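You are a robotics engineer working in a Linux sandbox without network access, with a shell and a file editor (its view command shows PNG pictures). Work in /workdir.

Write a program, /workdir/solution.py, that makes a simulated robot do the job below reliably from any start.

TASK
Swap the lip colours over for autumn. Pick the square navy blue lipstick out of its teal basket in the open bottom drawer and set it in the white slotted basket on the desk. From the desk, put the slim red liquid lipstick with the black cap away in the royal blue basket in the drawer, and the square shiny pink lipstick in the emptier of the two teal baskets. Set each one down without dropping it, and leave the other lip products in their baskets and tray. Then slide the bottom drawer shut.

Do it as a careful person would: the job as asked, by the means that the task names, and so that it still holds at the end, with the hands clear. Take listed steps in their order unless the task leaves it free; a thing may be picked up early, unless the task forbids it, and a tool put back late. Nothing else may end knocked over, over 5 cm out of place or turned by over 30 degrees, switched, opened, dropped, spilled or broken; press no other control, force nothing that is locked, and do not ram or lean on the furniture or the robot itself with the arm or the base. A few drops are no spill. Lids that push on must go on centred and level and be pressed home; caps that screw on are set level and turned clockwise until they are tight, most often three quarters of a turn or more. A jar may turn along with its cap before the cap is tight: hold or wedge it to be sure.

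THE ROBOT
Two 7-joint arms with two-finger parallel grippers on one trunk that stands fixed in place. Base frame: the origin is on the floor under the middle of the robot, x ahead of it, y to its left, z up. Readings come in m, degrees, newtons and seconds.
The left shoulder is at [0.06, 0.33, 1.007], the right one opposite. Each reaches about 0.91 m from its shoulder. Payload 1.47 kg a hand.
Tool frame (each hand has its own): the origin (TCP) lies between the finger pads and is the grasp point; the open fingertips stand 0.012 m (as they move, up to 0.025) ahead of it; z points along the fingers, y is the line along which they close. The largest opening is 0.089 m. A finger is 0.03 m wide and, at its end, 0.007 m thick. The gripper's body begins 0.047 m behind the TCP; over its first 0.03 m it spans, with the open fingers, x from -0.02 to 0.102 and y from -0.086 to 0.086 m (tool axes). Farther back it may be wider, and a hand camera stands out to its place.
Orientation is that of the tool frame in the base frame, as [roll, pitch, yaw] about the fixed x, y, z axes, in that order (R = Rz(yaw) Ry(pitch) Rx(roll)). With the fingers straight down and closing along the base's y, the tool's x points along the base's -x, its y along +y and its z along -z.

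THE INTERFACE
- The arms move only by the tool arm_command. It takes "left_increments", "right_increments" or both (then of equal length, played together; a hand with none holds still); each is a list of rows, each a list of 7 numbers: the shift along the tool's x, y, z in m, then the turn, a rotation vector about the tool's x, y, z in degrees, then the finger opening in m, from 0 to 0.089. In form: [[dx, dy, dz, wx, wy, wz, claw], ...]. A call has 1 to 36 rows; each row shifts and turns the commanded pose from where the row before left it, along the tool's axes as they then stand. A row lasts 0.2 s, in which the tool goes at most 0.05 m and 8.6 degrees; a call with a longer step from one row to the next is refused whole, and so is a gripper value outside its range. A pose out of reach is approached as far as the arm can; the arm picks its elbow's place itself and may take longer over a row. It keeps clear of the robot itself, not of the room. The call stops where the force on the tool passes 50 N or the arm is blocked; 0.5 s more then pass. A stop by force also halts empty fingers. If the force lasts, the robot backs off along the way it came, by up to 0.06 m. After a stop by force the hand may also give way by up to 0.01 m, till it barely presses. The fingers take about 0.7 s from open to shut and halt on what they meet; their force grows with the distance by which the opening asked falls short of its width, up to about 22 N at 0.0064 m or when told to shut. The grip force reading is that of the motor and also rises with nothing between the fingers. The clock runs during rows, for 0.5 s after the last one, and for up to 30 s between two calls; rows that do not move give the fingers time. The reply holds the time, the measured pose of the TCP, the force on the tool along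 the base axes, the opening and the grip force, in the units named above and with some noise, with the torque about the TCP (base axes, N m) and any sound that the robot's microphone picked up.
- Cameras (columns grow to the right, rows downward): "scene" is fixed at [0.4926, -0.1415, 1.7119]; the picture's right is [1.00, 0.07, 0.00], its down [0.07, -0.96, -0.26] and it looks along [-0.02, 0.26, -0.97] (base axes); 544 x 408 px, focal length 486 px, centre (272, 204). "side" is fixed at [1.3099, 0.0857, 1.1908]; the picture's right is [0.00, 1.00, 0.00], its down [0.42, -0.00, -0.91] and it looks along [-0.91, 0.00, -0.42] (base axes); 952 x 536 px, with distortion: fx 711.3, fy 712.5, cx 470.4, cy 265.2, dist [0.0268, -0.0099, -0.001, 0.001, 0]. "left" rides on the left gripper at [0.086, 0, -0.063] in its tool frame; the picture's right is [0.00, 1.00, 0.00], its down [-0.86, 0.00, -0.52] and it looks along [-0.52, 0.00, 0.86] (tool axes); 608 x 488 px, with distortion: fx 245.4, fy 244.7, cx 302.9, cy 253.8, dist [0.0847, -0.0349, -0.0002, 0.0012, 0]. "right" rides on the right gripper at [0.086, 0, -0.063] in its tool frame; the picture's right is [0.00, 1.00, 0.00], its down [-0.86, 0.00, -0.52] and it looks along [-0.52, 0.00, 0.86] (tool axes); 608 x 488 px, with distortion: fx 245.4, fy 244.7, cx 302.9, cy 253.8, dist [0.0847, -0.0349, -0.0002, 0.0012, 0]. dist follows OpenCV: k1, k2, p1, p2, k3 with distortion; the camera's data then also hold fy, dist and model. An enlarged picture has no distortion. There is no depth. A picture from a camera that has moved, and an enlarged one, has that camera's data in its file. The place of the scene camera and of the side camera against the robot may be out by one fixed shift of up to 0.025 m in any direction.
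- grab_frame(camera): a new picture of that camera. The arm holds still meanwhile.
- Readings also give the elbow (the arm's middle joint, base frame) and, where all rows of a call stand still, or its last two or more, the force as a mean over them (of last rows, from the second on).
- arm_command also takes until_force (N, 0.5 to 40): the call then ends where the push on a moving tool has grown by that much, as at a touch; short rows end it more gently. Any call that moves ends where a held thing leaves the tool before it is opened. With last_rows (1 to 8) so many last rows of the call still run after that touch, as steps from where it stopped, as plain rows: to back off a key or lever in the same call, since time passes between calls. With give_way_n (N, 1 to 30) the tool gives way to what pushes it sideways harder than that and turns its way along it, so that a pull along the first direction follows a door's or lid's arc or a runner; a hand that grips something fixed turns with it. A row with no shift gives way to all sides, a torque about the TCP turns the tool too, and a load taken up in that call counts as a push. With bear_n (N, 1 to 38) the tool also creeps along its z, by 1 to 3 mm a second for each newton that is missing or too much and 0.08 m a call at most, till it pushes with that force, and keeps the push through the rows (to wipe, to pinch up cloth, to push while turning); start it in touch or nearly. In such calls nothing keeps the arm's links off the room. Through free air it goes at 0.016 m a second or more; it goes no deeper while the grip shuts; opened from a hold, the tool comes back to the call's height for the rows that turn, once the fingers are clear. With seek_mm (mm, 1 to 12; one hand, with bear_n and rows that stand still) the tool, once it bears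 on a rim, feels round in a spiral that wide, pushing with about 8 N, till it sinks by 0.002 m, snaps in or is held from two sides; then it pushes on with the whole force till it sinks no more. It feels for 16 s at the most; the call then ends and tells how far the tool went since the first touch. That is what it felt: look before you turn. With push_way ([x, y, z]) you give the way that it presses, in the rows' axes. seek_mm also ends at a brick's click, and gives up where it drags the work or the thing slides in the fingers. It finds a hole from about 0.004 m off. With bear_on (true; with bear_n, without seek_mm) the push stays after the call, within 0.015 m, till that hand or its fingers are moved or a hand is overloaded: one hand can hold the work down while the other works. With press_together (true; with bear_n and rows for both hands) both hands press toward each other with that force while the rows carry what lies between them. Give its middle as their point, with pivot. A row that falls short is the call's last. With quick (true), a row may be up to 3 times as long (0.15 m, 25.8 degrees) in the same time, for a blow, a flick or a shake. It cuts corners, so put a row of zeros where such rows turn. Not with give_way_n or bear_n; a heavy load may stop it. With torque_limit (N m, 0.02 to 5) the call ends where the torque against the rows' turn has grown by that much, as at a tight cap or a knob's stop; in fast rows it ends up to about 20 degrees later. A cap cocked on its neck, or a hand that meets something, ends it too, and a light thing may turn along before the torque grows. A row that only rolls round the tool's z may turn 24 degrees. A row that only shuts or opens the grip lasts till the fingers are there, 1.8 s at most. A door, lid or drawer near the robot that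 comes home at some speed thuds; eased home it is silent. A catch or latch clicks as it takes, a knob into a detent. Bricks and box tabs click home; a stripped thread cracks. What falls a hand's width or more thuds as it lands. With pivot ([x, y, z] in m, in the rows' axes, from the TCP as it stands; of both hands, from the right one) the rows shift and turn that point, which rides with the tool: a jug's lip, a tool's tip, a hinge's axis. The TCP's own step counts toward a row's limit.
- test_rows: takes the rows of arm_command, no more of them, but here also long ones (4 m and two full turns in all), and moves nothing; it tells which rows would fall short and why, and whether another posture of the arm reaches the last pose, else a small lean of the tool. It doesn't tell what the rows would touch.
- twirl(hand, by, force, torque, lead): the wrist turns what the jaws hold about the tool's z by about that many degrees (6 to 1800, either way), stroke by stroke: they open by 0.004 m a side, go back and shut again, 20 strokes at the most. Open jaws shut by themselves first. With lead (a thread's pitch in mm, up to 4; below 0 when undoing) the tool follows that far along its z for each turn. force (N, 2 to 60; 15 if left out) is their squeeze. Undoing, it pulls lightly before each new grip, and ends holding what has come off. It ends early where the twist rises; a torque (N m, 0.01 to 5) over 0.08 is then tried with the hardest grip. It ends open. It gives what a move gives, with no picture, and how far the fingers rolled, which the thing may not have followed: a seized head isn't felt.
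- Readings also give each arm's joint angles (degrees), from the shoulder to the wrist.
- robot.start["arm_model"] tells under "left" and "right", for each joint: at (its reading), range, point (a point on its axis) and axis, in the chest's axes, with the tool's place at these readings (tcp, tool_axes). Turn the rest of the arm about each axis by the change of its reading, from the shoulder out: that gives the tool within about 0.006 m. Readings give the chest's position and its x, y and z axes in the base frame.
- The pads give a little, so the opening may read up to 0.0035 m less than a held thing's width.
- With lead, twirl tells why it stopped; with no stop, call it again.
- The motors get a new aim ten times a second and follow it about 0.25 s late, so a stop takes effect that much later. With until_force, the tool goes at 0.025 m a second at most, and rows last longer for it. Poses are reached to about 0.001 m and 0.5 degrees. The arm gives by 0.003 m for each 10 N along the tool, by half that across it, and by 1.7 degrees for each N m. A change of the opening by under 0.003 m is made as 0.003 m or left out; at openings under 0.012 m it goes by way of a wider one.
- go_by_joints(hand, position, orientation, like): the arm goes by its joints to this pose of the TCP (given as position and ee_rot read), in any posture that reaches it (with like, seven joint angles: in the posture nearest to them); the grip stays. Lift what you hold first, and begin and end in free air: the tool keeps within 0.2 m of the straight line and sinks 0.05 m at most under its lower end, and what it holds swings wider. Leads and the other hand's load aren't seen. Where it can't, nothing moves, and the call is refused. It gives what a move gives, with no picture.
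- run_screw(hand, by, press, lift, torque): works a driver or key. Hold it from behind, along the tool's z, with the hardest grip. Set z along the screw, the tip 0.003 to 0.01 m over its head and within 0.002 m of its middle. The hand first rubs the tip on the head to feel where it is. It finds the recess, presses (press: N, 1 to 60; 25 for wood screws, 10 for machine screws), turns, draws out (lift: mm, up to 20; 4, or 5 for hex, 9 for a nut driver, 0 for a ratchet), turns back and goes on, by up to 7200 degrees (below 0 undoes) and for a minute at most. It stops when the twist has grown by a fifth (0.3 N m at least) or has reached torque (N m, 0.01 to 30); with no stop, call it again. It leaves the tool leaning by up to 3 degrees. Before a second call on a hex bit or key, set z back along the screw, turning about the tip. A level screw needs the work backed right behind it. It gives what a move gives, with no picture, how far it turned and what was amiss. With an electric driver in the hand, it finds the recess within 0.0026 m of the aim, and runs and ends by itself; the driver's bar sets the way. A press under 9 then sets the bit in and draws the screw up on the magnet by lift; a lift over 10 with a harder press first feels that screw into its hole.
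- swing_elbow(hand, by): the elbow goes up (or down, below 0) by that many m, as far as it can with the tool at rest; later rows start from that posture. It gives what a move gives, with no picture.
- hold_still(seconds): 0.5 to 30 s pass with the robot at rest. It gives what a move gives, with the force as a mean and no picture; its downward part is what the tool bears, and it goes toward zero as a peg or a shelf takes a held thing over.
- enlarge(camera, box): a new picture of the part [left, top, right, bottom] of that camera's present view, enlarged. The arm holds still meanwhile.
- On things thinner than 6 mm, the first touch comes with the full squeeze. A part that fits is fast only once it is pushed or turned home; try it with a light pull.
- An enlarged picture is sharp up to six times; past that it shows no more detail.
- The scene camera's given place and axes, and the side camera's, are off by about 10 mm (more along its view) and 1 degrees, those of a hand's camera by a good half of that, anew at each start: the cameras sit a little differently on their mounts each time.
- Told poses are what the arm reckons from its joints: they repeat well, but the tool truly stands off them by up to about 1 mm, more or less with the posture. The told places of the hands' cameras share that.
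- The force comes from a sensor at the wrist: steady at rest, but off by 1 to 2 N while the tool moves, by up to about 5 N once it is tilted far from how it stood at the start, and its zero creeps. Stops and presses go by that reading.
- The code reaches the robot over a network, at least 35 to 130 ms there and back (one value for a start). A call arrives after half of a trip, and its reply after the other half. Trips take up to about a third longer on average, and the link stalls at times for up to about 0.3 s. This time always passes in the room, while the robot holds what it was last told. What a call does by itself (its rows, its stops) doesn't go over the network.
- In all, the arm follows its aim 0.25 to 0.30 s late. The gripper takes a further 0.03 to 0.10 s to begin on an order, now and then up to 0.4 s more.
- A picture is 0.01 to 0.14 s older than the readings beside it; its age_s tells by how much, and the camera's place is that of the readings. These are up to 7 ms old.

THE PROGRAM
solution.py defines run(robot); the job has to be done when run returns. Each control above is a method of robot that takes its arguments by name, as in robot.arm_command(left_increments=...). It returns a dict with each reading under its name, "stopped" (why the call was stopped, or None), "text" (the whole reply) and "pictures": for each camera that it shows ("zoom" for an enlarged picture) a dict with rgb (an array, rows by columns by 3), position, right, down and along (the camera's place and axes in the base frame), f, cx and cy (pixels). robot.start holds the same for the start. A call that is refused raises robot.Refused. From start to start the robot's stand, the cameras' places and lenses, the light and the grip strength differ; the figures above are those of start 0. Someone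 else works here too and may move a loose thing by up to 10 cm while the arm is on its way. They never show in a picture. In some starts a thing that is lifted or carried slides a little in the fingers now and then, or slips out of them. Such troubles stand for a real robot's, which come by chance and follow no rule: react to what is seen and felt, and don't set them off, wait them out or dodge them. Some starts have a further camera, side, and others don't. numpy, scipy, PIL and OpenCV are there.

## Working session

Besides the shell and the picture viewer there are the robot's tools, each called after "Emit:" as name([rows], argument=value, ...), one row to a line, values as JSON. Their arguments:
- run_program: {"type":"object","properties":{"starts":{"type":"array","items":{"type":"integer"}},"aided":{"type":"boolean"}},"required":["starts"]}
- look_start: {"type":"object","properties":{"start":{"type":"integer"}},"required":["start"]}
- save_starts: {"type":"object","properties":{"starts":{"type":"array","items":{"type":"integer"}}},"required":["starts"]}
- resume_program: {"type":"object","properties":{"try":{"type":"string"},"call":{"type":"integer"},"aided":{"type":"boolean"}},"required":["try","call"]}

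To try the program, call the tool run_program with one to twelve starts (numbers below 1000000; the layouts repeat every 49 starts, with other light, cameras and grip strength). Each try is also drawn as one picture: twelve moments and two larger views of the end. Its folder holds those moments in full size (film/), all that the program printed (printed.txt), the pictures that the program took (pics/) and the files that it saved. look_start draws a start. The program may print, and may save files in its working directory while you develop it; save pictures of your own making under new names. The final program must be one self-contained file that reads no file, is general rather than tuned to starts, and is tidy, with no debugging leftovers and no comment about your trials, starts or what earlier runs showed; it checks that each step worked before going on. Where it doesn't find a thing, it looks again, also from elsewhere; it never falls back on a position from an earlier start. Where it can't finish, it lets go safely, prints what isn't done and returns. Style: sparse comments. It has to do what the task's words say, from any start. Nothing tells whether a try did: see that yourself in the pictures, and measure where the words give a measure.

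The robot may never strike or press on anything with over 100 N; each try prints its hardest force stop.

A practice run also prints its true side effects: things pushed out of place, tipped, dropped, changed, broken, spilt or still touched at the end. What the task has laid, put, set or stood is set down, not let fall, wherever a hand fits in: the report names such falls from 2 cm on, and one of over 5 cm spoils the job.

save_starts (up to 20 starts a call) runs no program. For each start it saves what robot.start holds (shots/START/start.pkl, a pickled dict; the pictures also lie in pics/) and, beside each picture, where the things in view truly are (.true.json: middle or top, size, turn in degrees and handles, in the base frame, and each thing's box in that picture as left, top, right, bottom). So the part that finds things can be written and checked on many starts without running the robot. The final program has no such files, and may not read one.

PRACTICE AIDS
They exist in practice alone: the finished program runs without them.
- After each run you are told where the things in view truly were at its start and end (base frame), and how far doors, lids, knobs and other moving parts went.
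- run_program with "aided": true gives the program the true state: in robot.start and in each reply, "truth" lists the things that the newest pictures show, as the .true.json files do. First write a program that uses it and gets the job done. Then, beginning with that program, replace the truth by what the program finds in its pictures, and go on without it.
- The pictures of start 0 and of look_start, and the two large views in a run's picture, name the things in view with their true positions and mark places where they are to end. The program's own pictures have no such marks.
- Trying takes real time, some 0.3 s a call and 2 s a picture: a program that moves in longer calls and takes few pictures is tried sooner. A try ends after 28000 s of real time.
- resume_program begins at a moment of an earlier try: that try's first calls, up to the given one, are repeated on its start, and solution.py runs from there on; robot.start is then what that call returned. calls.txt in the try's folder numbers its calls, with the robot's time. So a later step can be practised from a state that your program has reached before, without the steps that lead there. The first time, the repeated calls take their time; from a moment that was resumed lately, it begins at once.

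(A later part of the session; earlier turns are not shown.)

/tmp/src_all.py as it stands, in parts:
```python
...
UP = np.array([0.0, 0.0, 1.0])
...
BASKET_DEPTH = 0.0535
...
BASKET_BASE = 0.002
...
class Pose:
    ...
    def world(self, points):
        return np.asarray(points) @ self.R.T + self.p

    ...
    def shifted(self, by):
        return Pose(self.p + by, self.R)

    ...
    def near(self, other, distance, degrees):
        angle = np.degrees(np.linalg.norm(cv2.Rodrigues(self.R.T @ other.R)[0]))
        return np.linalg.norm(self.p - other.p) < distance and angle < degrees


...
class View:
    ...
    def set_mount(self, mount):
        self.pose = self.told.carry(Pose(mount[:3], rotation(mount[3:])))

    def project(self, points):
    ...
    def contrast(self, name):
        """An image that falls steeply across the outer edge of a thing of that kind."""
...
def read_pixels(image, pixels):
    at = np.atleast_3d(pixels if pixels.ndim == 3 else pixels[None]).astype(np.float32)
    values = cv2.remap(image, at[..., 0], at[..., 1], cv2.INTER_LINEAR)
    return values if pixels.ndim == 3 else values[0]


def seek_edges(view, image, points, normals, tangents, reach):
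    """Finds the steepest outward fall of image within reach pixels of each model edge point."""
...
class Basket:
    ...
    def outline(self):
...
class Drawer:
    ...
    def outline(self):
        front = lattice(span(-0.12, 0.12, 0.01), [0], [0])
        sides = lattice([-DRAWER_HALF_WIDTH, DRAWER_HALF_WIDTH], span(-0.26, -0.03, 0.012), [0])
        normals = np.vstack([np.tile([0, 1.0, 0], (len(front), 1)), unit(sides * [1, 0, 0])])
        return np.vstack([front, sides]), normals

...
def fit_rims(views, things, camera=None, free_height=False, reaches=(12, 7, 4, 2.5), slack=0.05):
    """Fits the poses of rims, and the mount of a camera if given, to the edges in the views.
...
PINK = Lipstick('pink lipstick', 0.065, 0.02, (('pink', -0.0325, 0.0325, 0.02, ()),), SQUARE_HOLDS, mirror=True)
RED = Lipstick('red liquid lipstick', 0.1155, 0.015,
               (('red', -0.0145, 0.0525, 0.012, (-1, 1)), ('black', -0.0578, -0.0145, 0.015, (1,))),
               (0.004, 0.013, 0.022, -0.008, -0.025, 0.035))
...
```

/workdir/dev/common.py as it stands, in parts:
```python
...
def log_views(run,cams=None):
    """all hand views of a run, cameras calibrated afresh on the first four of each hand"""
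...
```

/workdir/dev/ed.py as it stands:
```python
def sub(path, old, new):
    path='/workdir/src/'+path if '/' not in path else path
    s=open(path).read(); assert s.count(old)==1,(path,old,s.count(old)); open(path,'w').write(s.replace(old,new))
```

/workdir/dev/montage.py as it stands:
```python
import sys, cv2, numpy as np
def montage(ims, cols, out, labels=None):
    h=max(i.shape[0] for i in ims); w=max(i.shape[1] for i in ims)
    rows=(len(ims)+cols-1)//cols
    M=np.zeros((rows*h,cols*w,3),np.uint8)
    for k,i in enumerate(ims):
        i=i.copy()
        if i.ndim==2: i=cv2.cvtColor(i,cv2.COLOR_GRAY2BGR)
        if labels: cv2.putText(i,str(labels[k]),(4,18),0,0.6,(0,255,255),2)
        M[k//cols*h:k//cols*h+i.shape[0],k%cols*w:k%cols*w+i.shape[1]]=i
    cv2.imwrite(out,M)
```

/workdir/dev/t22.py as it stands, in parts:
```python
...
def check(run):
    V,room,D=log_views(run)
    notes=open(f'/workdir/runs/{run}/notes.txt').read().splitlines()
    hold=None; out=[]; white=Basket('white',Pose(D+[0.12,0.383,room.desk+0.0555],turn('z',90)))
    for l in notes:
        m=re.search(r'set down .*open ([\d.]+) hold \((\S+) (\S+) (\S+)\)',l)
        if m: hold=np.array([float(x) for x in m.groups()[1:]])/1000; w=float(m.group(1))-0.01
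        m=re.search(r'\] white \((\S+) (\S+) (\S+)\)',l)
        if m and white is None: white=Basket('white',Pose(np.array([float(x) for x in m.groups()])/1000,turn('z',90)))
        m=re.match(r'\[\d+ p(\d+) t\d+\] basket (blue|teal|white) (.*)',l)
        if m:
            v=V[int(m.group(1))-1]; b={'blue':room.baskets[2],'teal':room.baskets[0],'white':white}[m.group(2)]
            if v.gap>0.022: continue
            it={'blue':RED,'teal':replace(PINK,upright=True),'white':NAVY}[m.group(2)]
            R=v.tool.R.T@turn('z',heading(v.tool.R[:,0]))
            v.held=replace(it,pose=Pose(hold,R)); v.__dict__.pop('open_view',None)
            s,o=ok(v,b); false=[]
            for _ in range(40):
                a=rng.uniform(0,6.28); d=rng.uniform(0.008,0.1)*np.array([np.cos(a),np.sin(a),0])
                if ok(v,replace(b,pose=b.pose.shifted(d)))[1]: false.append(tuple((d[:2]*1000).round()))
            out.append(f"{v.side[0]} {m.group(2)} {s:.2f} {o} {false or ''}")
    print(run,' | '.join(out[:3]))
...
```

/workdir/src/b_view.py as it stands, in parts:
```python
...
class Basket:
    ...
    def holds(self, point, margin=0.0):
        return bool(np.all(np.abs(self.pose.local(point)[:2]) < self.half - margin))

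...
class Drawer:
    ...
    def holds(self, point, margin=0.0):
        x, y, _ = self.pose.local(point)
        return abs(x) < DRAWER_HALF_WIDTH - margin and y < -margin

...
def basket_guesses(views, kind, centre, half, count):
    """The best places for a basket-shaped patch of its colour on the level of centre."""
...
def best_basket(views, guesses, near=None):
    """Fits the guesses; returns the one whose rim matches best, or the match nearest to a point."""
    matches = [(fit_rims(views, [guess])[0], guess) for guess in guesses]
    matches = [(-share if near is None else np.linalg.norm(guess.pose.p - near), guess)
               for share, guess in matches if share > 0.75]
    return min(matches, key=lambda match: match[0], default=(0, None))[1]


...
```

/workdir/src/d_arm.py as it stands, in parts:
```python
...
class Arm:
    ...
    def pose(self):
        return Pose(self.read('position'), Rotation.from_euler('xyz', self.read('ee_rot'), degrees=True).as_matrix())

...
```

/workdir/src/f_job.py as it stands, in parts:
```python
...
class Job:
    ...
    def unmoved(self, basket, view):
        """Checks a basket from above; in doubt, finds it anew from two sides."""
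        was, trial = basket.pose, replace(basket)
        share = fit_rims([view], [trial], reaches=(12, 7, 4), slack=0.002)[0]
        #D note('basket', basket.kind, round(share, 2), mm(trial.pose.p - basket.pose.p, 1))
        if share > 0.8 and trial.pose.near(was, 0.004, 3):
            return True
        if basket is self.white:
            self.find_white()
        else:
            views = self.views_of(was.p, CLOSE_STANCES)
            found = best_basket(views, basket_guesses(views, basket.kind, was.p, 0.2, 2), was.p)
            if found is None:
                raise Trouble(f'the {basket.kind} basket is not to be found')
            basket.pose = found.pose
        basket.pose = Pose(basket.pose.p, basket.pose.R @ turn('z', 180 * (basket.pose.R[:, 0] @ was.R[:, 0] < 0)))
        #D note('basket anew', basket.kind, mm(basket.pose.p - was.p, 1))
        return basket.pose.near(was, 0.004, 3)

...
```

View /workdir/runs/019_start44/film.png

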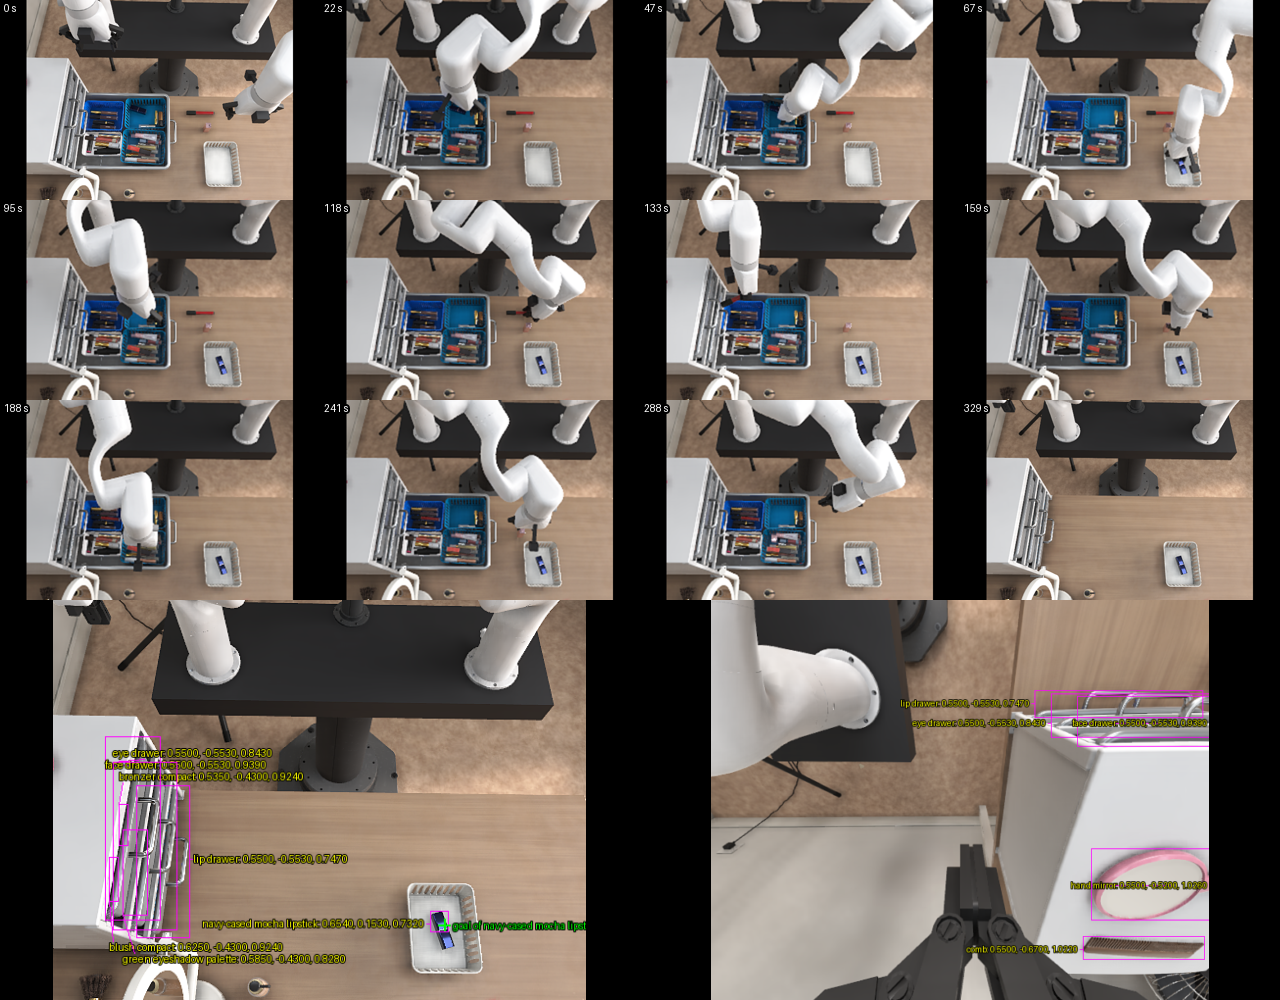

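```bash
cd /workdir && sed -n '75,403p' src/b_view.py
```

```text
                ends = np.array([[0, s * y, z] for y, z in (a, b)])[:, None]
                boxes.append((ends + CORNERS * [half + 0.001, radius + 0.001, radius]).reshape(-1, 3))
            for box in boxes:
                outline = cv2.convexHull(self.project(self.tool.world(box)).round().astype(np.int32))
                cv2.fillConvexPoly(mask, outline, 0)
            mask[int(0.9 * len(mask)):] = 0
        return mask.astype(np.float32)

    def colour(self, name):
        key = (name, *self.camera.cast)
        if key not in self.likelihoods:
            a, b, value = self.logs
            found = COLOURS[name](a - self.camera.cast[0], b - self.camera.cast[1], value)
            self.likelihoods[key] = (found * self.open_view * self.counted).astype(np.float32)
        return self.likelihoods[key]

    def since(self, before, level, keep=None):
        """This view with colour only where it differs from an earlier one, and over the points keep."""
        rows, columns = self.rgb.shape[:2]
        pixels = lattice(np.arange(rows), np.arange(columns), [0])[:, 1::-1]
        at = before.project(self.on_level(pixels, level)).reshape(rows, columns, 2)
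        change, near = 0, np.ones((3, 3))
        for new, old, weight in zip(self.logs, before.logs, (1.0, 1.0, 0.6)):
            old = read_pixels(old, at)
            old += np.median(new - old)
            change += weight * np.maximum(np.maximum(new - cv2.dilate(old, near), cv2.erode(old, near) - new), 0)
        changed = cv2.morphologyEx(ramp(change, 0.07, 0.16), cv2.MORPH_OPEN, near)
        view = copy.copy(self)
        view.likelihoods, view.counted = {}, cv2.dilate(changed, near)
        if keep is not None:
            cv2.fillConvexPoly(view.counted, cv2.convexHull(self.project(keep).round().astype(np.int32)), 1.0)
        return view

    def contrast(self, name):
        """An image that falls steeply across the outer edge of a thing of that kind."""
        r, g, b = self.rgb.transpose(2, 0, 1)
        if name == 'finger':
            return -60 * np.log((r + g + b) / 3 + 20)
        if name in ('white', 'grey'):
            return 2 * (b - r * float(np.exp(self.camera.cast[1] - self.camera.cast[0] - WOOD_WARMTH)))
        return g - r if name == 'teal' else b - g


def read_pixels(image, pixels):
    at = np.atleast_3d(pixels if pixels.ndim == 3 else pixels[None]).astype(np.float32)
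    values = cv2.remap(image, at[..., 0], at[..., 1], cv2.INTER_LINEAR)
    return values if pixels.ndim == 3 else values[0]


def seek_edges(view, image, points, normals, tangents, reach):
    """Finds the steepest outward fall of image within reach pixels of each model edge point."""
    at = view.project(points)
    along = unit(view.project(points + 1e-3 * tangents) - at)
    out = along[:, ::-1] * [1, -1]
    out *= np.sign(((view.project(points + 1e-3 * normals) - at) * out).sum(1, keepdims=True))
    steps = np.arange(-reach - 1, reach + 1.01, 0.25)
    lines = at[:, None] + steps[:, None] * out[:, None]
    profile = np.mean([read_pixels(image, lines + k * along[:, None]) for k in (-1, 0, 1)], axis=0)
    fall, steps = profile[:, :-8] - profile[:, 8:], steps[4:-4]
    best = (fall * (1 - 0.3 * (steps / reach) ** 2)).argmax(1)
    peak = fall[np.arange(len(fall)), best]
    weight = np.maximum(fall - 0.6 * peak[:, None], 0) * (np.abs(steps - steps[best][:, None]) < 1.6)
    offset = weight @ steps / np.maximum(weight.sum(1), 1e-6)
    return at + offset[:, None] * out, out, peak > 10


# ---------------------------------------------------------------- baskets and drawer

@dataclass(eq=False)
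class Basket:
    kind: str
    pose: Pose  # middle of the rim; y runs along the long side
    contents: np.ndarray = field(default_factory=lambda: np.zeros((0, 3)))  # in its own frame

    @property
    def half(self):
        return np.array(RIM_HALF[self.kind])

    @property
    def floor(self):
        return self.pose.p[2] - BASKET_DEPTH

    @property
    def levels(self):
        return [self.floor, self.floor + LAYER]

    def holds(self, point, margin=0.0):
        return bool(np.all(np.abs(self.pose.local(point)[:2]) < self.half - margin))

    def outline(self):
        points, normals = [], []
        for k in range(4):
            out, along = self.half if k % 2 == 0 else self.half[::-1]
            side = turn('z', 90 * k)
            points += [side @ [out, t * (along - 0.018), 0] for t in np.linspace(-1, 1, 10)]
            normals += [side[:, 0]] * 10
        return np.array(points), np.array(normals)

    def walls(self):
        rings = []
        for depth in span(0, BASKET_DEPTH, 0.005):
            x, y = self.half - 0.002 - BASKET_TAPER * depth / BASKET_DEPTH
            ring = np.vstack([lattice([-x, x], span(-y, y, 0.005), [-depth]),
                              lattice(span(-x, x, 0.005), [-y, y], [-depth])])
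            core = np.clip(ring, [0.011 - x, 0.011 - y, -1], [x - 0.011, y - 0.011, 1])
            rings.append(core + 0.011 * unit(ring - core))
        return self.pose.world(np.vstack(rings))

    def survey(self, views):
        """Notes the parts of the floor that lie covered; returns the share that is bare."""
        x, y = self.half - BASKET_TAPER - 0.006
        cells = lattice(span(-x, x, 0.004), span(-y, y, 0.004), [0.006 - BASKET_DEPTH])
        points, bare, seen = self.pose.world(cells), 0, 0
        for view in views:
            eye = self.pose.local(view.pose.p)
            entry = cells + (eye - cells) * cells[:, 2:] / (cells[:, 2:] - eye[2])
            inside = np.all(np.abs(entry[:, :2]) < self.half - 0.005, axis=1)
            seen += inside * view.sample(view.open_view, points)
            bare += inside * view.sample(view.colour(self.kind), points)
        covered = bare < 0.4 * seen
        self.contents = cells[covered] + UP * (LAYER - 0.006)
        return 1 - covered.sum() / max((seen > 0).sum(), 1)


@dataclass(eq=False)
class Drawer:
    pose: Pose  # middle of the front rim's outer edge; y points out of the cabinet
    travel: float = 0.0
    kind = 'grey'

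    def outline(self):
        front = lattice(span(-0.12, 0.12, 0.01), [0], [0])
        sides = lattice([-DRAWER_HALF_WIDTH, DRAWER_HALF_WIDTH], span(-0.26, -0.03, 0.012), [0])
        normals = np.vstack([np.tile([0, 1.0, 0], (len(front), 1)), unit(sides * [1, 0, 0])])
        return np.vstack([front, sides]), normals

    def holds(self, point, margin=0.0):
        x, y, _ = self.pose.local(point)
        return abs(x) < DRAWER_HALF_WIDTH - margin and y < -margin

    def walls(self):
        inner, ys = DRAWER_HALF_WIDTH - DRAWER_LIP - RIM_BEAD, span(-self.travel, 0, 0.006)
        half, reach, height = HANDLE
        return self.pose.world(np.vstack([
            lattice([-DRAWER_HALF_WIDTH, -inner, inner, DRAWER_HALF_WIDTH], ys, [RIM_BEAD]),
            lattice(span(-inner, inner, 0.006), [-DRAWER_LIP, 0], [RIM_BEAD]),
            lattice(span(-half, half, 0.006), [0.01, reach], [height + RIM_BEAD - DRAWER_TOP])]))

    def cabinet(self, margin=0.008):
        """Points a margin outside the cabinet and the handles of its other drawers."""
        half, depth, height = np.array(CABINET) + margin
        grip, reach, level = HANDLE
        back = span(-depth, margin, 0.025)
        points = np.vstack([
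            lattice(span(-half, half, 0.015), [margin], span(RAIL_HEIGHT + margin, height, 0.015)),
            lattice([-half, half], back, span(0, height, 0.025)),
            lattice(span(-half, half, 0.025), back, [height]),
            lattice(span(-grip - margin, grip + margin, 0.008), [reach + margin],
                    [level + k * DRAWER_PITCH + dz for k in (1, 2) for dz in (-margin, margin)])])
        return self.pose.world(points - [0, self.travel, DRAWER_TOP - RIM_BEAD])


def fit_rims(views, things, camera=None, free_height=False, reaches=(12, 7, 4, 2.5), slack=0.05):
    """Fits the poses of rims, and the mount of a camera if given, to the edges in the views.

    Returns for each thing the share of its visible rim that was matched."""
    outlines = [thing.outline() for thing in things]
    starts = [thing.pose for thing in things]
    shared = 6 * (camera is not None) + free_height
    x = np.zeros(shared + 3 * len(things))
    spread = np.r_[np.full(shared, 0.05), np.tile([slack, slack, 0.05], len(things))]
    if camera is not None:
        x[:6], spread[:6] = camera.mount, [0.006] * 3 + [0.012] * 3

    def apply(values):
        if camera is not None:
            for view in views:
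                view.set_mount(values[:6])
        rise = values[shared - 1] if free_height else 0.0
        return [Pose(start.p + [dx, dy, rise], turn('z', np.degrees(spin)) @ start.R)
                for start, (dx, dy, spin) in zip(starts, values[shared:].reshape(-1, 3))]

    def misses(values):
        poses = apply(values)
        return [weight * ((view.project((view.tool if k is None else poses[k]).world(model)) - at) * out).sum(1)
                for view, k, model, at, out, weight in matches]

    for reach in reaches:
        poses, matches, visible = apply(x), [], np.zeros(len(things))
        for view in views:
            for k, (thing, pose, (model, normals)) in enumerate(zip(things, poses, outlines)):
                points, normals = pose.world(model), normals @ pose.R.T
                at, out, found = seek_edges(view, view.contrast(thing.kind), points, normals,
                                            np.cross(UP, normals), reach)
                sight = view.pose.p - points
                overhangs = (sight * normals).sum(1) < 0.18 * sight[:, 2]
                shown = overhangs & (read_pixels(view.open_view, at + 3 * out) > 0.99)
                visible[k] += shown.sum()
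                matches.append((view, k, model[shown & found], at[shown & found], out[shown & found], 1.0))
            if camera is not None:
                model, normals, tangents = finger_edges(view.gap)
                at, out, found = seek_edges(view, view.contrast('finger'), view.tool.world(model),
                                            normals @ view.tool.R.T, tangents @ view.tool.R.T, 1.7 * reach)
                matches.append((view, None, model[found], at[found], out[found], 0.5))
        x = least_squares(lambda values: np.r_[np.concatenate(misses(values)) * 5 / reach, values / spread],
                          x, loss='cauchy', x_scale=0.001, max_nfev=12).x
    matched = np.zeros(len(things))
    for match, miss in zip(matches, misses(x)):
        if match[1] is not None:
            matched[match[1]] += (np.abs(miss) < 0.4 * reaches[-1]).sum()
    for thing, pose in zip(things, apply(x)):
        thing.pose = pose
    if camera is not None:
        camera.mount = x[:6]
    return matched / np.maximum(visible, 20)


def filled_mask(view, kinds, grid):
    mask = view.sample(sum(view.colour(kind) for kind in kinds), grid) > 0.5
    return ndimage.binary_fill_holes(mask)


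def rough_baskets(views):
    """Where the sight lines to the largest teal and blue patches come together, or None."""
    sightings = {'teal': [], 'blue': []}
    for view, kind in itertools.product(views, sightings):
        mask = cv2.morphologyEx((view.colour(kind) > 0.5).astype(np.uint8), cv2.MORPH_CLOSE, np.ones((9, 9)))
        _, _, stats, centres = cv2.connectedComponentsWithStats(mask)
        areas = stats[1:, cv2.CC_STAT_AREA]
        if areas.max(initial=0) > 600:
            sightings[kind].append((view, centres[1 + areas.argmax()]))
    if len(sightings['teal']) < 2 or not sightings['blue']:
        return None

    def meeting(z):
        groups = [np.vstack([view.on_level(pixel, z) for view, pixel in seen]) for seen in sightings.values()]
        middles = [np.median(group, axis=0) for group in groups]
        misses = np.concatenate([np.linalg.norm(group - middle, axis=1) for group, middle in zip(groups, middles)])
        return np.minimum(misses, 0.08).mean(), middles

    miss, (teal, blue) = min(map(meeting, np.arange(0.55, 0.95, 0.005)), key=lambda found: found[0])
    return (teal, blue) if miss < 0.045 and 0.08 < np.linalg.norm(teal - blue) < 0.25 else None


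def rim_height(views, centre):
    """The level on which the drawer's coloured baskets have the same outline in all views."""
    def agreement(z):
        grid = level_grid(np.r_[centre[:2], z], 0.22, 0.003)
        masks = [filled_mask(view, ('teal', 'blue'), grid) for view in views]
        seen = [view.sample(view.open_view, grid) > 0.99 for view in views]
        pairs = list(itertools.combinations(range(len(views)), 2))
        both = sum((masks[i] & masks[j]).sum() for i, j in pairs)
        either = sum(((masks[i] | masks[j]) & seen[i] & seen[j]).sum() for i, j in pairs)
        return both / max(either, 1)

    return max(centre[2] + np.arange(-0.06, 0.1, 0.005), key=agreement)


def basket_guesses(views, kind, centre, half, count):
    """The best places for a basket-shaped patch of its colour on the level of centre."""
    step = 0.003
    grid = level_grid(centre, half, step)
    seen = sum(view.sample(view.open_view, grid) for view in views)
    image = sum(filled_mask(view, (kind,), grid) for view in views) / np.maximum(seen, 1)
    image = image.astype(np.float32)
    patch, angles, scores = level_grid(np.zeros(3), 0.115, step), np.arange(0, 180, 4.0), []
    for angle in angles:
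        d = box_distance((patch @ turn('z', angle))[..., :2], 0, np.array(RIM_HALF[kind]) - 0.012) - 0.012
        inner, band, around = d < 0, (d < 0) & (d > -0.01), (d > 0) & (d < 0.01)
        kernel = 0.5 * inner / inner.sum() + 0.5 * band / band.sum() - 0.7 * around / around.sum()
        scores.append(cv2.filter2D(image, -1, kernel.astype(np.float32), borderType=cv2.BORDER_CONSTANT))
    scores, guesses = np.array(scores), []
    for _ in range(count):
        k, row, column = np.unravel_index(scores.argmax(), scores.shape)
        if scores[k, row, column] < 0.25:
            break
        guesses.append(Basket(kind, Pose(grid[row, column], turn('z', angles[k]))))
        scores[:, np.linalg.norm(grid - grid[row, column], axis=-1) < 0.11] = -1
    return guesses


def best_basket(views, guesses, near=None):
    """Fits the guesses; returns the one whose rim matches best, or the match nearest to a point."""
    matches = [(fit_rims(views, [guess])[0], guess) for guess in guesses]
    matches = [(-share if near is None else np.linalg.norm(guess.pose.p - near), guess)
               for share, guess in matches if share > 0.75]
    return min(matches, key=lambda match: match[0], default=(0, None))[1]


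def find_drawer(views, baskets, desk):
    """Finds the grey rim around the baskets; the teal ones stand side by side at its front."""
    teal = [basket.pose.p for basket in baskets if basket.kind == 'teal']
    blue = next(basket.pose.p for basket in baskets if basket.kind == 'blue')
    middle, across = np.mean(teal, axis=0), unit(teal[0] - teal[1])
    if np.cross(UP, across) @ (middle - blue) < 0:
        across = -across
    frame = Pose(np.r_[middle[:2], desk + DRAWER_TOP - RIM_BEAD], turn('z', heading(across)))
    guesses = [Drawer(Pose(frame.world([dx, dy, 0]), frame.R)) for dx in (-0.012, 0.012) for dy in (0.095, 0.12)]
    shares = [fit_rims(views, [guess])[0] for guess in guesses]
    return guesses[int(np.argmax(shares))] if max(shares) > 0.4 else None


def colour_cast(views, drawer):
    """The colour in which the camera shows the drawer's grey rim."""
    points, normals = drawer.outline()
    rim = drawer.pose.world(points - 0.004 * normals + UP * RIM_BEAD)
    return np.median(np.vstack([np.c_[view.sample(view.logs[0], rim), view.sample(view.logs[1], rim)]
                                [view.sample(view.open_view, rim) > 0.99] for view in views]), axis=0)


def measure_travel(views, drawer, desk):
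    """How far the drawer stands out: up to the first bright rail that crosses its whole width."""
    ys = np.arange(-0.18, -0.42, -0.001)
    grid = lattice(span(-0.125, 0.125, 0.005), ys, [desk + RAIL_HEIGHT - drawer.pose.p[2]])
    grid = drawer.pose.world(grid).reshape(-1, len(ys), 3)
    found = []
    for view in views:
        seen = view.sample(view.open_view, grid) > 0.99
        value = np.where(seen, view.sample(view.logs[2], grid), np.nan)
        rise = value[:, 4:] - value[:, :-4]
        count = np.isfinite(rise).sum(0)
        score = np.minimum(np.nan_to_num(rise), 0.5).sum(0) / np.maximum(count, 1) * (count > 20)
        strong = np.flatnonzero(score > 0.35)
        if len(strong):
            edge = strong[strong < strong[0] + 6]
            found.append(-ys[2:-2][edge].mean() - RAIL_SETBACK)
    return float(np.median(found)) if found else None
```

```bash
cd /workdir && grep -H "\] basket" runs/01[4-9]*/notes.txt | awk '{split($1,a,"/"); k=a[2]; s[k]=s[k]" "($5=="anew"?"ANEW":substr($5,1,1) $6)} END{for(k in s) print k, s[k]}' | sort | cut -c1-200; cat dev/pics.py; ls runs/019_start44/pics | grep png | tr '\n' ' '
```

```text
014_start28  w0.53 ANEW w1.0 w1.0 b0.95 b1.0 t1.0 t1.0
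014_start30  w0.13 ANEW w1.0 w1.0 b1.0 b0.97 t1.0 t1.0
014_start39  w0.27 ANEW w1.0 w1.0 b1.0 b1.0 t1.0 t1.0
014_start44  w0.13 ANEW w1.0 w1.0 b1.0 b0.96 t0.68 ANEW t0.62 ANEW
015_start31  w1.0 w1.0 b1.0 b1.0 ANEW b1.0 b1.0 t0.39 ANEW t0.87 t0.91
015_start32  w1.0 w1.0 b1.0 b1.0
015_start48  w1.0 w1.0 b1.0 b1.0 t1.0 t1.0
017_start63020  w1.0 w1.0 b1.0 b1.0 b1.0 b1.0 t1.0 t1.0
017_start630591  w1.0 w1.0 b0.9 b0.87 b0.95 b0.95 t1.0 t1.0
019_start13  w1.0 w1.0 b1.0 b1.0 t1.0 t1.0
019_start2  w1.0 w1.0 b1.0 b1.0 t1.0 t1.0
019_start26  w1.0 w1.0 b1.0 b1.0 t1.0 t1.0
019_start27  w1.0 w1.0 b1.0 b1.0 t1.0 t1.0
019_start31  w1.0 w1.0 b1.0 b1.0 t1.0 t1.0
019_start4  w1.0 w1.0 b1.0 b1.0 t1.0 t1.0
019_start44  w1.0 w1.0 b0.62 ANEW b0.68 ANEW t0.67 ANEW t0.57 ANEW t0.71 ANEW t0.74 ANEW
019_start6  w1.0 w1.0 b1.0 b1.0 t1.0 t1.0
019_start63020  w1.0 w1.0 b1.0 b1.0 t1.0 t1.0
019_start630591  w1.0 w1.0 b1.0 b1.0 t1.0 t1.0
import pickle,cv2,sys,numpy as np,glob
from montage import montage
def load(run):
    L=pickle.load(open(glob.glob(f'/workdir/runs/{run}')[0]+'/log.pkl','rb'))
    return [cv2.imdecode(list(r['pictures'].values())[0]['rgb'],1) for n,k,r in L if n in('grab_frame','enlarge')]
if __name__=='__main__':
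    P=load(sys.argv[1]); idx=[int(a) for a in sys.argv[2:]]
    montage([P[k-1][20:420,60:548,::-1].copy() for k in idx],4 if len(idx)>6 else 3,'m1.png',idx)
000_left.png 000_right.png 000_scene.png 000_side.png 008_left.png 010_left.png 012_left.png 015_left.png 017_left.png 020_left.png 023_left.png 025_left.png 034_left.png 042_left.png 048_right.png 050_right.png 052_right.png 055_right.png 057_right.png 060_right.png 068_right.png 070_right.png 073_right.png 081_right.png 084_right.png 086_right.png 089_right.png 091_right.png 097_right.png 100_right.png 102_right.png 105_right.png 107_right.png 109_right.png 121_right.png 124_right.png 126_right.png 132_right.png 134_right.png 136_right.png 144_right.png 146_right.png 148_right.png 
```

```bash
cd /workdir/dev && cat > t35.py <<'EOF'
from common import *
V,room,D=log_views(sys.argv[1])
idx=[int(a) for a in sys.argv[2:]]
ims=[]
for i in idx:
    v=V[i-1]; v.set_mount(v.camera.mount)
    im=v.rgb[...,::-1].astype(np.uint8).copy(); S=1
    sh=[]
    for b in room.baskets:
        t=replace(b); s=fit_rims([v],[t],reaches=(12,7,4),slack=0.002)[0]; sh.append(f'{b.kind[0]}{s:.2f}')
        model,normals=t.outline(); pts=t.pose.world(model); nn=normals@t.pose.R.T
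        at,out,found=seek_edges(v,v.contrast(b.kind),pts,nn,np.cross(UP,nn),4)
        sight=v.pose.p-pts; ov=(sight*nn).sum(1)<0.18*sight[:,2]; shown=ov&(read_pixels(v.open_view,at+3*out)>0.99)
        miss=((v.project(pts)-at)*out).sum(1)
        for p,f,m,s_ in zip(v.project(pts),found,miss,shown):
            if s_: cv2.circle(im,tuple(int(x) for x in p.round()),2,(0,255,0) if f and abs(m)<1.6 else (0,0,255) if f else (0,255,255),-1)
    cv2.putText(im,f'{i} {v.side} '+' '.join(sh),(5,20),0,0.6,(255,255,255),2); ims.append(im)
    print(i,v.side,'mount',v.camera.mount*1000,'cast',v.camera.cast*100,'mean',v.rgb.mean())
while len(ims)%2: ims.append(ims[0]*0)
cv2.imwrite('/tmp/m.png',np.vstack([np.hstack(ims[i:i+2]) for i in range(0,len(ims),2)]))
EOF
python t35.py 019_start44 17 25 26 27
```

```text
17 right mount [-6.  -2.2 -3.5 14.8 -9.1  3.9] cast [ 5.7 -2.3] mean 90.68534
25 right mount [-6.  -2.2 -3.5 14.8 -9.1  3.9] cast [ 5.7 -2.3] mean 98.50984
26 right mount [-6.  -2.2 -3.5 14.8 -9.1  3.9] cast [ 5.7 -2.3] mean 92.979965
27 right mount [-6.  -2.2 -3.5 14.8 -9.1  3.9] cast [ 5.7 -2.3] mean 118.88546
```

View /tmp/m.png

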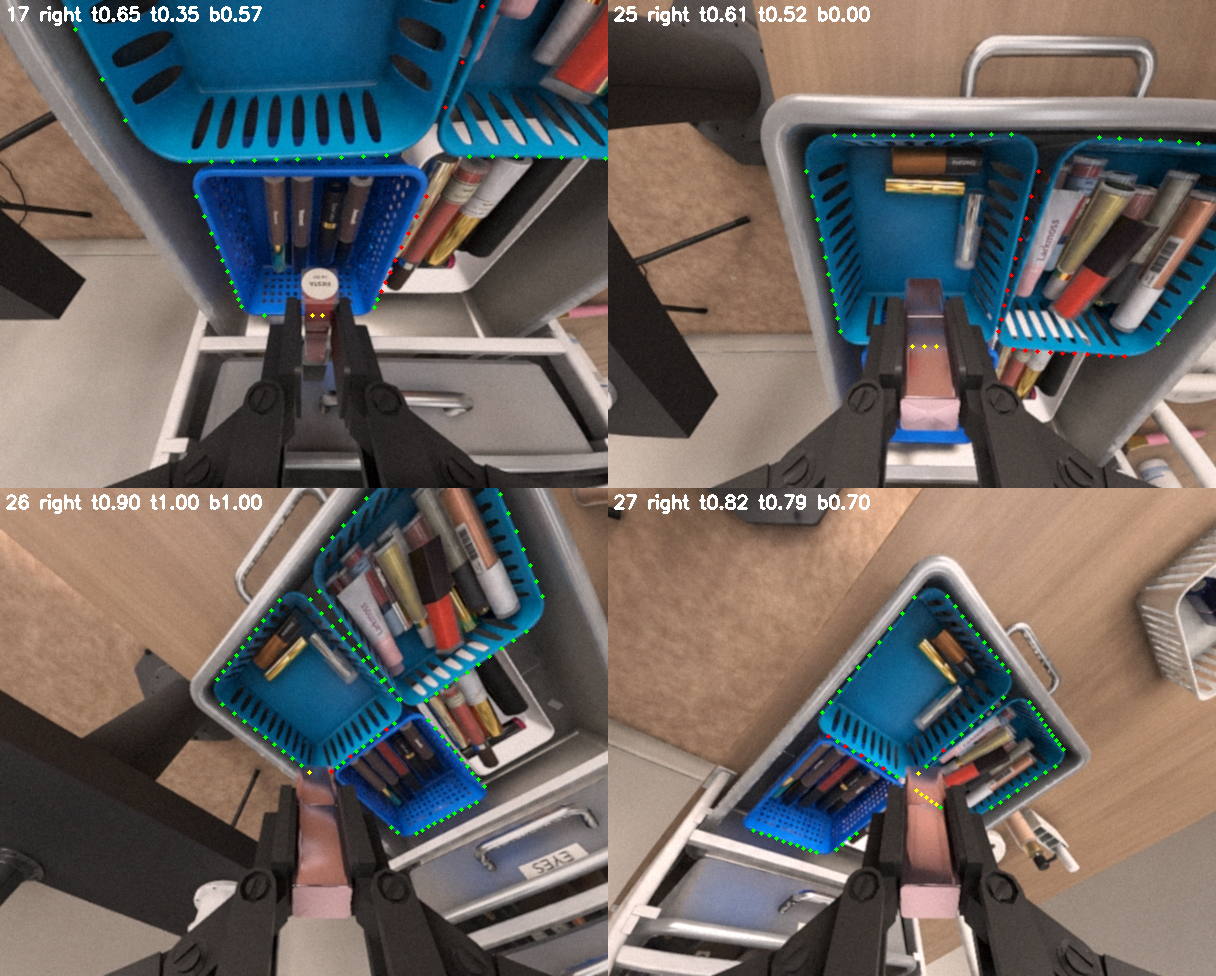

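```bash
cd /workdir/dev && cat > t36.py <<'EOF'
from common import *
import re
from multiprocessing import Pool
def one(run):
    try: V,room,D=log_views(run)
    except Exception as e: return run,[]
    out=[]; rng=np.random.default_rng(0)
    for l in open(f'/workdir/runs/{run}/notes.txt'):
        m=re.match(r'\[\d+ p(\d+) t\d+\] basket (teal|blue) ',l)
        if not m: continue
        v=V[int(m[1])-1]; v.set_mount(v.camera.mount)
        b=min((b for b in room.baskets if b.kind==m[2]),key=lambda b:np.linalg.norm((b.pose.p-v.tool.p)[:2]))
        if v.gap<0.022:
            it=PINK if m[2]=='teal' else RED
        row=[]
        for fh in (False,True):
            t=replace(b); s=fit_rims([v],[t],None,fh,(12,7,4),0.002)[0]; d=t.pose.p-b.pose.p
            row+=[s,np.linalg.norm(d[:2])*1000,d[2]*1000]
        missed=[]
        for dist in (0.008,0.012,0.02,0.04):
            a=rng.uniform(0,6.28); wrong=replace(b,pose=b.pose.shifted(dist*np.array([np.cos(a),np.sin(a),0])))
            t=replace(wrong); s=fit_rims([v],[t],None,True,(12,7,4),0.002)[0]
            missed.append(s>0.8 and t.pose.near(wrong.pose,0.005,3))
        out.append((m[2][0],int(m[1]),row,missed))
    return run,out
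runs=sorted(p.split('/')[-2] for p in glob.glob('/workdir/runs/01[0-9]*/log.pkl') if p.split('/')[-2]>='013')
R=[]
with Pool(6) as P:
    for run,out in P.map(one,runs):
        for k,i,row,missed in out:
            R.append(row+missed)
            if row[0]<0.85 or row[3]<0.85 or np.hypot(row[4],row[5])>3.5: print(run,k,i,'fixed %.2f %.1f'%tuple(row[:2]),'free %.2f %.1f dz %.1f'%tuple(row[3:]))
R=np.array(R,float); print(len(R),'false alarms fixed',((R[:,0]<=0.8)|(R[:,1]>4)).sum(),'free',((R[:,3]<=0.8)|(np.hypot(R[:,4],R[:,5])>5)).sum(),'missed moves 8/12/20/40mm',R[:,6:].sum(0))
EOF
nproc; OMP_NUM_THREADS=1 python t36.py
```

```text
2
013_start34 b 23 fixed 0.77 0.2 free 0.91 0.5 dz 1.2
014_start44 t 28 fixed 0.75 0.8 free 0.92 0.7 dz -1.6
014_start44 t 31 fixed 0.62 0.5 free 1.00 1.8 dz -1.6
015_start31 b 38 fixed 1.00 8.1 free 1.00 7.7 dz 0.2
015_start31 b 48 fixed 1.00 8.0 free 1.00 7.5 dz 0.3
015_start31 t 54 fixed 0.37 2.5 free 0.40 2.9 dz -2.2
015_start31 t 57 fixed 0.84 12.8 free 0.61 10.9 dz 6.2
015_start31 t 58 fixed 0.91 13.0 free 0.78 13.8 dz 3.7
017_start630591 b 17 fixed 0.84 1.1 free 0.94 1.3 dz -1.4
017_start630591 b 21 fixed 0.81 1.1 free 0.94 1.3 dz -1.4
017_start630591 b 25 fixed 0.83 1.2 free 0.87 1.4 dz -1.3
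019_start26 b 13 fixed 0.88 0.3 free 0.84 0.4 dz -0.1
019_start44 b 17 fixed 0.57 2.2 free 0.91 1.1 dz -1.6
019_start44 b 20 fixed 0.64 3.4 free 1.00 0.8 dz -1.6
019_start44 t 25 fixed 0.61 1.8 free 0.91 2.3 dz -2.0
019_start44 t 28 fixed 0.52 0.7 free 0.92 0.9 dz -1.7
019_start44 t 34 fixed 0.68 0.9 free 0.95 1.1 dz -1.7
019_start44 t 37 fixed 0.74 1.0 free 1.00 1.1 dz -1.4
95 false alarms fixed 14 free 5 missed moves 8/12/20/40mm [15.  6.  0.  0.]
```

```bash
cd /workdir && python - <<'EOF'
import sys; sys.path.insert(0,'dev')
from ed import sub
sub('b_view.py','''def best_basket(views, guesses, near=None):
    """Fits the guesses; returns the one whose rim matches best, or the match nearest to a point."""
    matches = [(fit_rims(views, [guess])[0], guess) for guess in guesses]
    matches = [(-share if near is None else np.linalg.norm(guess.pose.p - near), guess)
               for share, guess in matches if share > 0.75]
    return min(matches, key=lambda match: match[0], default=(0, None))[1]
''','''def best_basket(views, guesses):
    """Fits the guesses; returns the one whose rim matches best, or None."""
    matches = [(fit_rims(views, [guess], free_height=True)[0], guess) for guess in guesses]
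    share, best = max(matches, key=lambda match: match[0], default=(0, None))
    return best if share > 0.75 else None
''')
sub('f_job.py','''        share = fit_rims([view], [trial], reaches=(12, 7, 4), slack=0.002)[0]''','''        share = fit_rims([view], [trial], free_height=True, reaches=(12, 7, 4), slack=0.002)[0]''')
sub('f_job.py','''trial.pose.near(was, 0.004, 3):''','''trial.pose.near(was, 0.005, 3):''')
sub('f_job.py','''            found = best_basket(views, basket_guesses(views, basket.kind, was.p, 0.2, 2), was.p)
''','''            others = [other for other in self.room.baskets if other is not basket]
            found = best_basket(views, [guess for guess in basket_guesses(views, basket.kind, was.p, 0.2, 2)
                                        if not any(other.holds(guess.pose.p) for other in others)])
''')
sub('f_job.py','''        return basket.pose.near(was, 0.004, 3)''','''        return basket.pose.near(was, 0.005, 3)''')
EOF
cd dev && cat > t37.py <<'EOF'
from common import *
import re
from multiprocessing import Pool
def one(run):
    try: V,room,D=log_views(run)
    except Exception as e: return [f'{run} skipped']
    out=[]
    for l in open(f'/workdir/runs/{run}/notes.txt'):
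        m=re.match(r'\[\d+ p(\d+) t\d+\] (basket anew (teal|blue)|white )',l)
        if not m: continue
        W=V[int(m[1])-2:int(m[1])]
        for v in W: v.set_mount(v.camera.mount)
        if m[3]:
            aim=W[0].tool.p+0.17*W[0].tool.R[:,2]
            b=min((b for b in room.baskets if b.kind==m[3]),key=lambda b:np.linalg.norm((b.pose.p-aim)[:2]))
            G=[g for g in basket_guesses(W,b.kind,b.pose.p,0.2,2) if not any(o.holds(g.pose.p) for o in room.baskets if o is not b)]
            sh=[fit_rims(W,[replace(g)],free_height=True)[0] for g in G]; old=[fit_rims(W,[replace(g)])[0] for g in G]
            f=best_basket(W,G)
            out.append(f'{run} p{m[1]} {m[3]} old {np.round(old,2).tolist()} new {np.round(sh,2).tolist()} off {f and (f.pose.p-b.pose.p)*1000}')
        else:
            aim=W[0].tool.p+W[0].tool.R[:,2]*(room.desk-W[0].tool.p[2])/W[0].tool.R[2,2]
            G=[g for g in basket_guesses(W,'white',aim+UP*(BASKET_DEPTH+BASKET_BASE),0.33,4) if not room.drawer.holds(g.pose.p)]
            sh=sorted(fit_rims(W,[replace(g)],free_height=True)[0] for g in G)[::-1]
            f=best_basket(W,G)
            out.append(f'{run} p{m[1]} white {np.round(sh,2).tolist()} off {f and (f.pose.p-D-[0.12,0.383,0.7755])*1000}')
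    return out
runs=sorted(p.split('/')[-2] for p in glob.glob('/workdir/runs/01[0-9]*/log.pkl') if p.split('/')[-2]>='013')
with Pool(2) as P:
    for out in P.map(one,runs): print('\n'.join(out))
EOF
OMP_NUM_THREADS=1 python t37.py
```

```text
013_start26 p6 white [1.0, 0.39] off [-0.7 -0.6 -0.4]
013_start26 p11 white [0.98, 0.36] off [-1.1 -0.7 -0. ]
013_start26 p16 white [1.0, 0.46] off [-1.  -0.9 -0.1]
013_start26 p27 white [1.0, 0.39] off [-0.8 -0.8  0.1]
013_start27 p6 white [1.0] off [0.4 1.3 0.8]
013_start27 p11 white [0.97, 0.8, 0.31] off [0.1 1.5 0.9]
013_start27 p20 white [1.0, 0.6, 0.35] off [-0.4  0.2  0.1]
013_start27 p27 white [1.0, 0.52, 0.48] off [-0.5  0.   0.3]
013_start30 p6 white [1.0] off [0.2 0.2 0.1]
013_start30 p11 white [0.97] off [0.2 0.2 0.2]
013_start34 p6 white [0.86, 0.78, 0.48] off [-229.4  268.5  -58.3]
013_start34 p11 white [0.92, 0.79, 0.27] off [-0.9 -0.4  0.3]
013_start34 p16 white [1.0, 0.05] off [-0.5  0.3  0.6]
014_start28 p6 white [1.0, 0.35] off [0.2 0.7 0.5]
014_start28 p11 white [0.97, 0.16] off [0.2 0.6 0.8]
014_start28 p16 white [1.0, 0.5] off [-0.8  0.9  1.1]
014_start28 p23 white [1.0, 0.27] off [-0.7  1.   0.9]
014_start30 p6 white [1.0] off [-0.6 -0.2  0.8]
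014_start30 p11 white [0.97] off [-0.4 -0.1  1. ]
014_start30 p21 white [1.0] off [-0.2  0.1  0.6]
014_start39 p6 white [1.0, 0.37] off [-0.2  0.   0.8]
014_start39 p11 white [0.97, 0.72, 0.24] off [-0.5  0.2  0.9]
014_start39 p16 white [1.0, 0.46] off [-0.3  0.1  0.4]
014_start39 p23 white [1.0, 0.37] off [-0.7  0.1  0.6]
014_start44 p6 white [1.0] off [0.8 0.3 1.8]
014_start44 p11 white [0.97] off [0.8 0.2 1.8]
014_start44 p25 white [1.0, 0.61, 0.43] off [ 0.2 -0.5  0.9]
014_start44 p30 teal old [0.78] new [0.96] off [-1.1 -0.2 -1.7]
014_start44 p33 teal old [0.78] new [0.99] off [-1.1 -0.  -1.7]
015_start31 p6 white [1.0] off [0.8 0.5 1. ]
015_start31 p10 white [1.0] off [0.8 0.8 0.9]
015_start31 p22 white [0.97, 0.5, 0.43] off [0.2 0.7 1.6]
015_start31 p28 white [1.0, 0.2, 0.0] off [-0.6  1.   2.1]
015_start31 p30 white [0.98, 0.48, 0.28, 0.05] off [-0.4  0.4  1.9]
015_start31 p32 white [1.0, 0.5] off [-0.2  1.   2.1]
015_start31 p40 blue old [1.0] new [1.0] off [-0.7 -6.7  0.5]
015_start31 p56 teal old [0.78] new [0.72] off None
015_start32 p6 white [1.0] off [0.1 0.  0.2]
015_start32 p10 white [1.0] off [0.2 0.2 0.1]
015_start32 p18 white [1.0] off [-0.3  0.1  0.7]
015_start33 p6 white [1.0, 0.76] off [-0.   1.3  0.4]
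015_start48 p6 white [1.0, 0.38] off [-0.   0.8  2.2]
015_start48 p20 white [1.0, 0.33] off [0.4 0.  2.2]
015_start48 p28 white [1.0, 0.33] off [0.3 0.2 2. ]
017_start63020 p6 white [1.0] off [-0.3 -1.   1.2]
017_start630591 p6 white [1.0] off [-0.5  0.8  2. ]
019_start13 p6 white [1.0, 0.42] off [-0.7 -0.3  1.7]
019_start2 p6 white [1.0, 0.4] off [-0.4  0.9 -0.1]
019_start26 p6 white [1.0, 0.4] off [-1.1 -0.9  0.6]
019_start27 p6 white [1.0] off [0.6 1.  0.9]
019_start31 p6 white [1.0] off [0.7 0.4 0.9]
019_start4 p6 white [1.0] off [ 0.3 -0.2  1.3]
019_start44 p6 white [1.0] off [0.6 0.8 2.6]
019_start44 p19 blue old [0.78] new [0.98] off [-1.1  0.2 -1.4]
019_start44 p22 blue old [0.98] new [1.0] off [-1.   0.2 -1.1]
019_start44 p27 teal old [0.7] new [0.96] off [-1.5 -1.2 -2.3]
019_start44 p30 teal old [0.9] new [0.98] off [-1.1 -0.1 -1.4]
019_start44 p36 teal old [0.89] new [0.98] off [-1.1 -0.1 -1.4]
019_start44 p39 teal old [0.96] new [0.99] off [-1.2  0.1 -1.2]
019_start6 p6 white [1.0] off [-0.9  0.7  0.7]
019_start63020 p6 white [1.0] off [-1.  -0.9  1.3]
019_start630591 p6 white [1.0] off [-0.   0.6  1.9]
```

```bash
cd /workdir && python - <<'EOF'
import sys; sys.path.insert(0,'dev')
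from ed import sub
sub('b_view.py','def best_basket(views, guesses):','def best_basket(views, guesses, free_height=False):')
sub('b_view.py','[guess], free_height=True)[0], guess)','[guess], None, free_height)[0], guess)')
sub('f_job.py','''            found = best_basket(views, [guess for guess in basket_guesses(views, basket.kind, was.p, 0.2, 2)
                                        if not any(other.holds(guess.pose.p) for other in others)])
''','''            guesses = [guess for guess in basket_guesses(views, basket.kind, was.p, 0.2, 2)
                       if not any(other.holds(guess.pose.p) for other in others)]
            found = best_basket(views, guesses, free_height=True)
''')
EOF
cd dev && sed -i 's/sh=sorted(fit_rims(W,\[replace(g)\],free_height=True)/sh=sorted(fit_rims(W,[replace(g)])/; s/            f=best_basket(W,G)\n            out.append(f.{run} p{m\[1\]} {m/XX/' t37.py && sed -i "s/>='013'/>='008'/" t37.py && OMP_NUM_THREADS=1 python t37.py | grep white | awk '{l=$0; gsub(/[\[\],]/,"",$0); a=$4; b=($5=="off"?0:$5); if (a<0.95 || b>0.55) print l; n++} END{print n, "views pairs"}'
```

```text
011_start19 p22 white [1.0, 0.57, 0.37] off [-0.4 -0.   0.7]
012_start24 p11 white [0.92, 0.08] off [-0.8  1.1  0.7]
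012_start25 p11 white [0.94] off [ 0.3 -0.8  0.5]
013_start27 p20 white [1.0, 0.65, 0.27] off [-0.3  0.3 -0.2]
013_start27 p27 white [1.0, 0.59, 0.33] off [-0.4  0.1 -0.2]
013_start34 p6 white [0.77, 0.41, 0.29] off [ 0.  -0.6 -0.8]
013_start34 p11 white [0.92, 0.47, 0.27] off [-0.4 -0.2 -0.8]
013_start34 p16 white [0.79, 0.05] off [-0.6 -0.1 -0.8]
015_start31 p22 white [0.94, 0.52, 0.48] off [ 2.6  0.7 -0. ]
015_start31 p28 white [0.87, 0.15, 0.0] off [ 0.6  1.1 -0. ]
015_start31 p30 white [0.73, 0.46, 0.21, 0.05] off None
015_start31 p32 white [0.84, 0.5] off [ 0.7  1.1 -0. ]
87 views pairs
```

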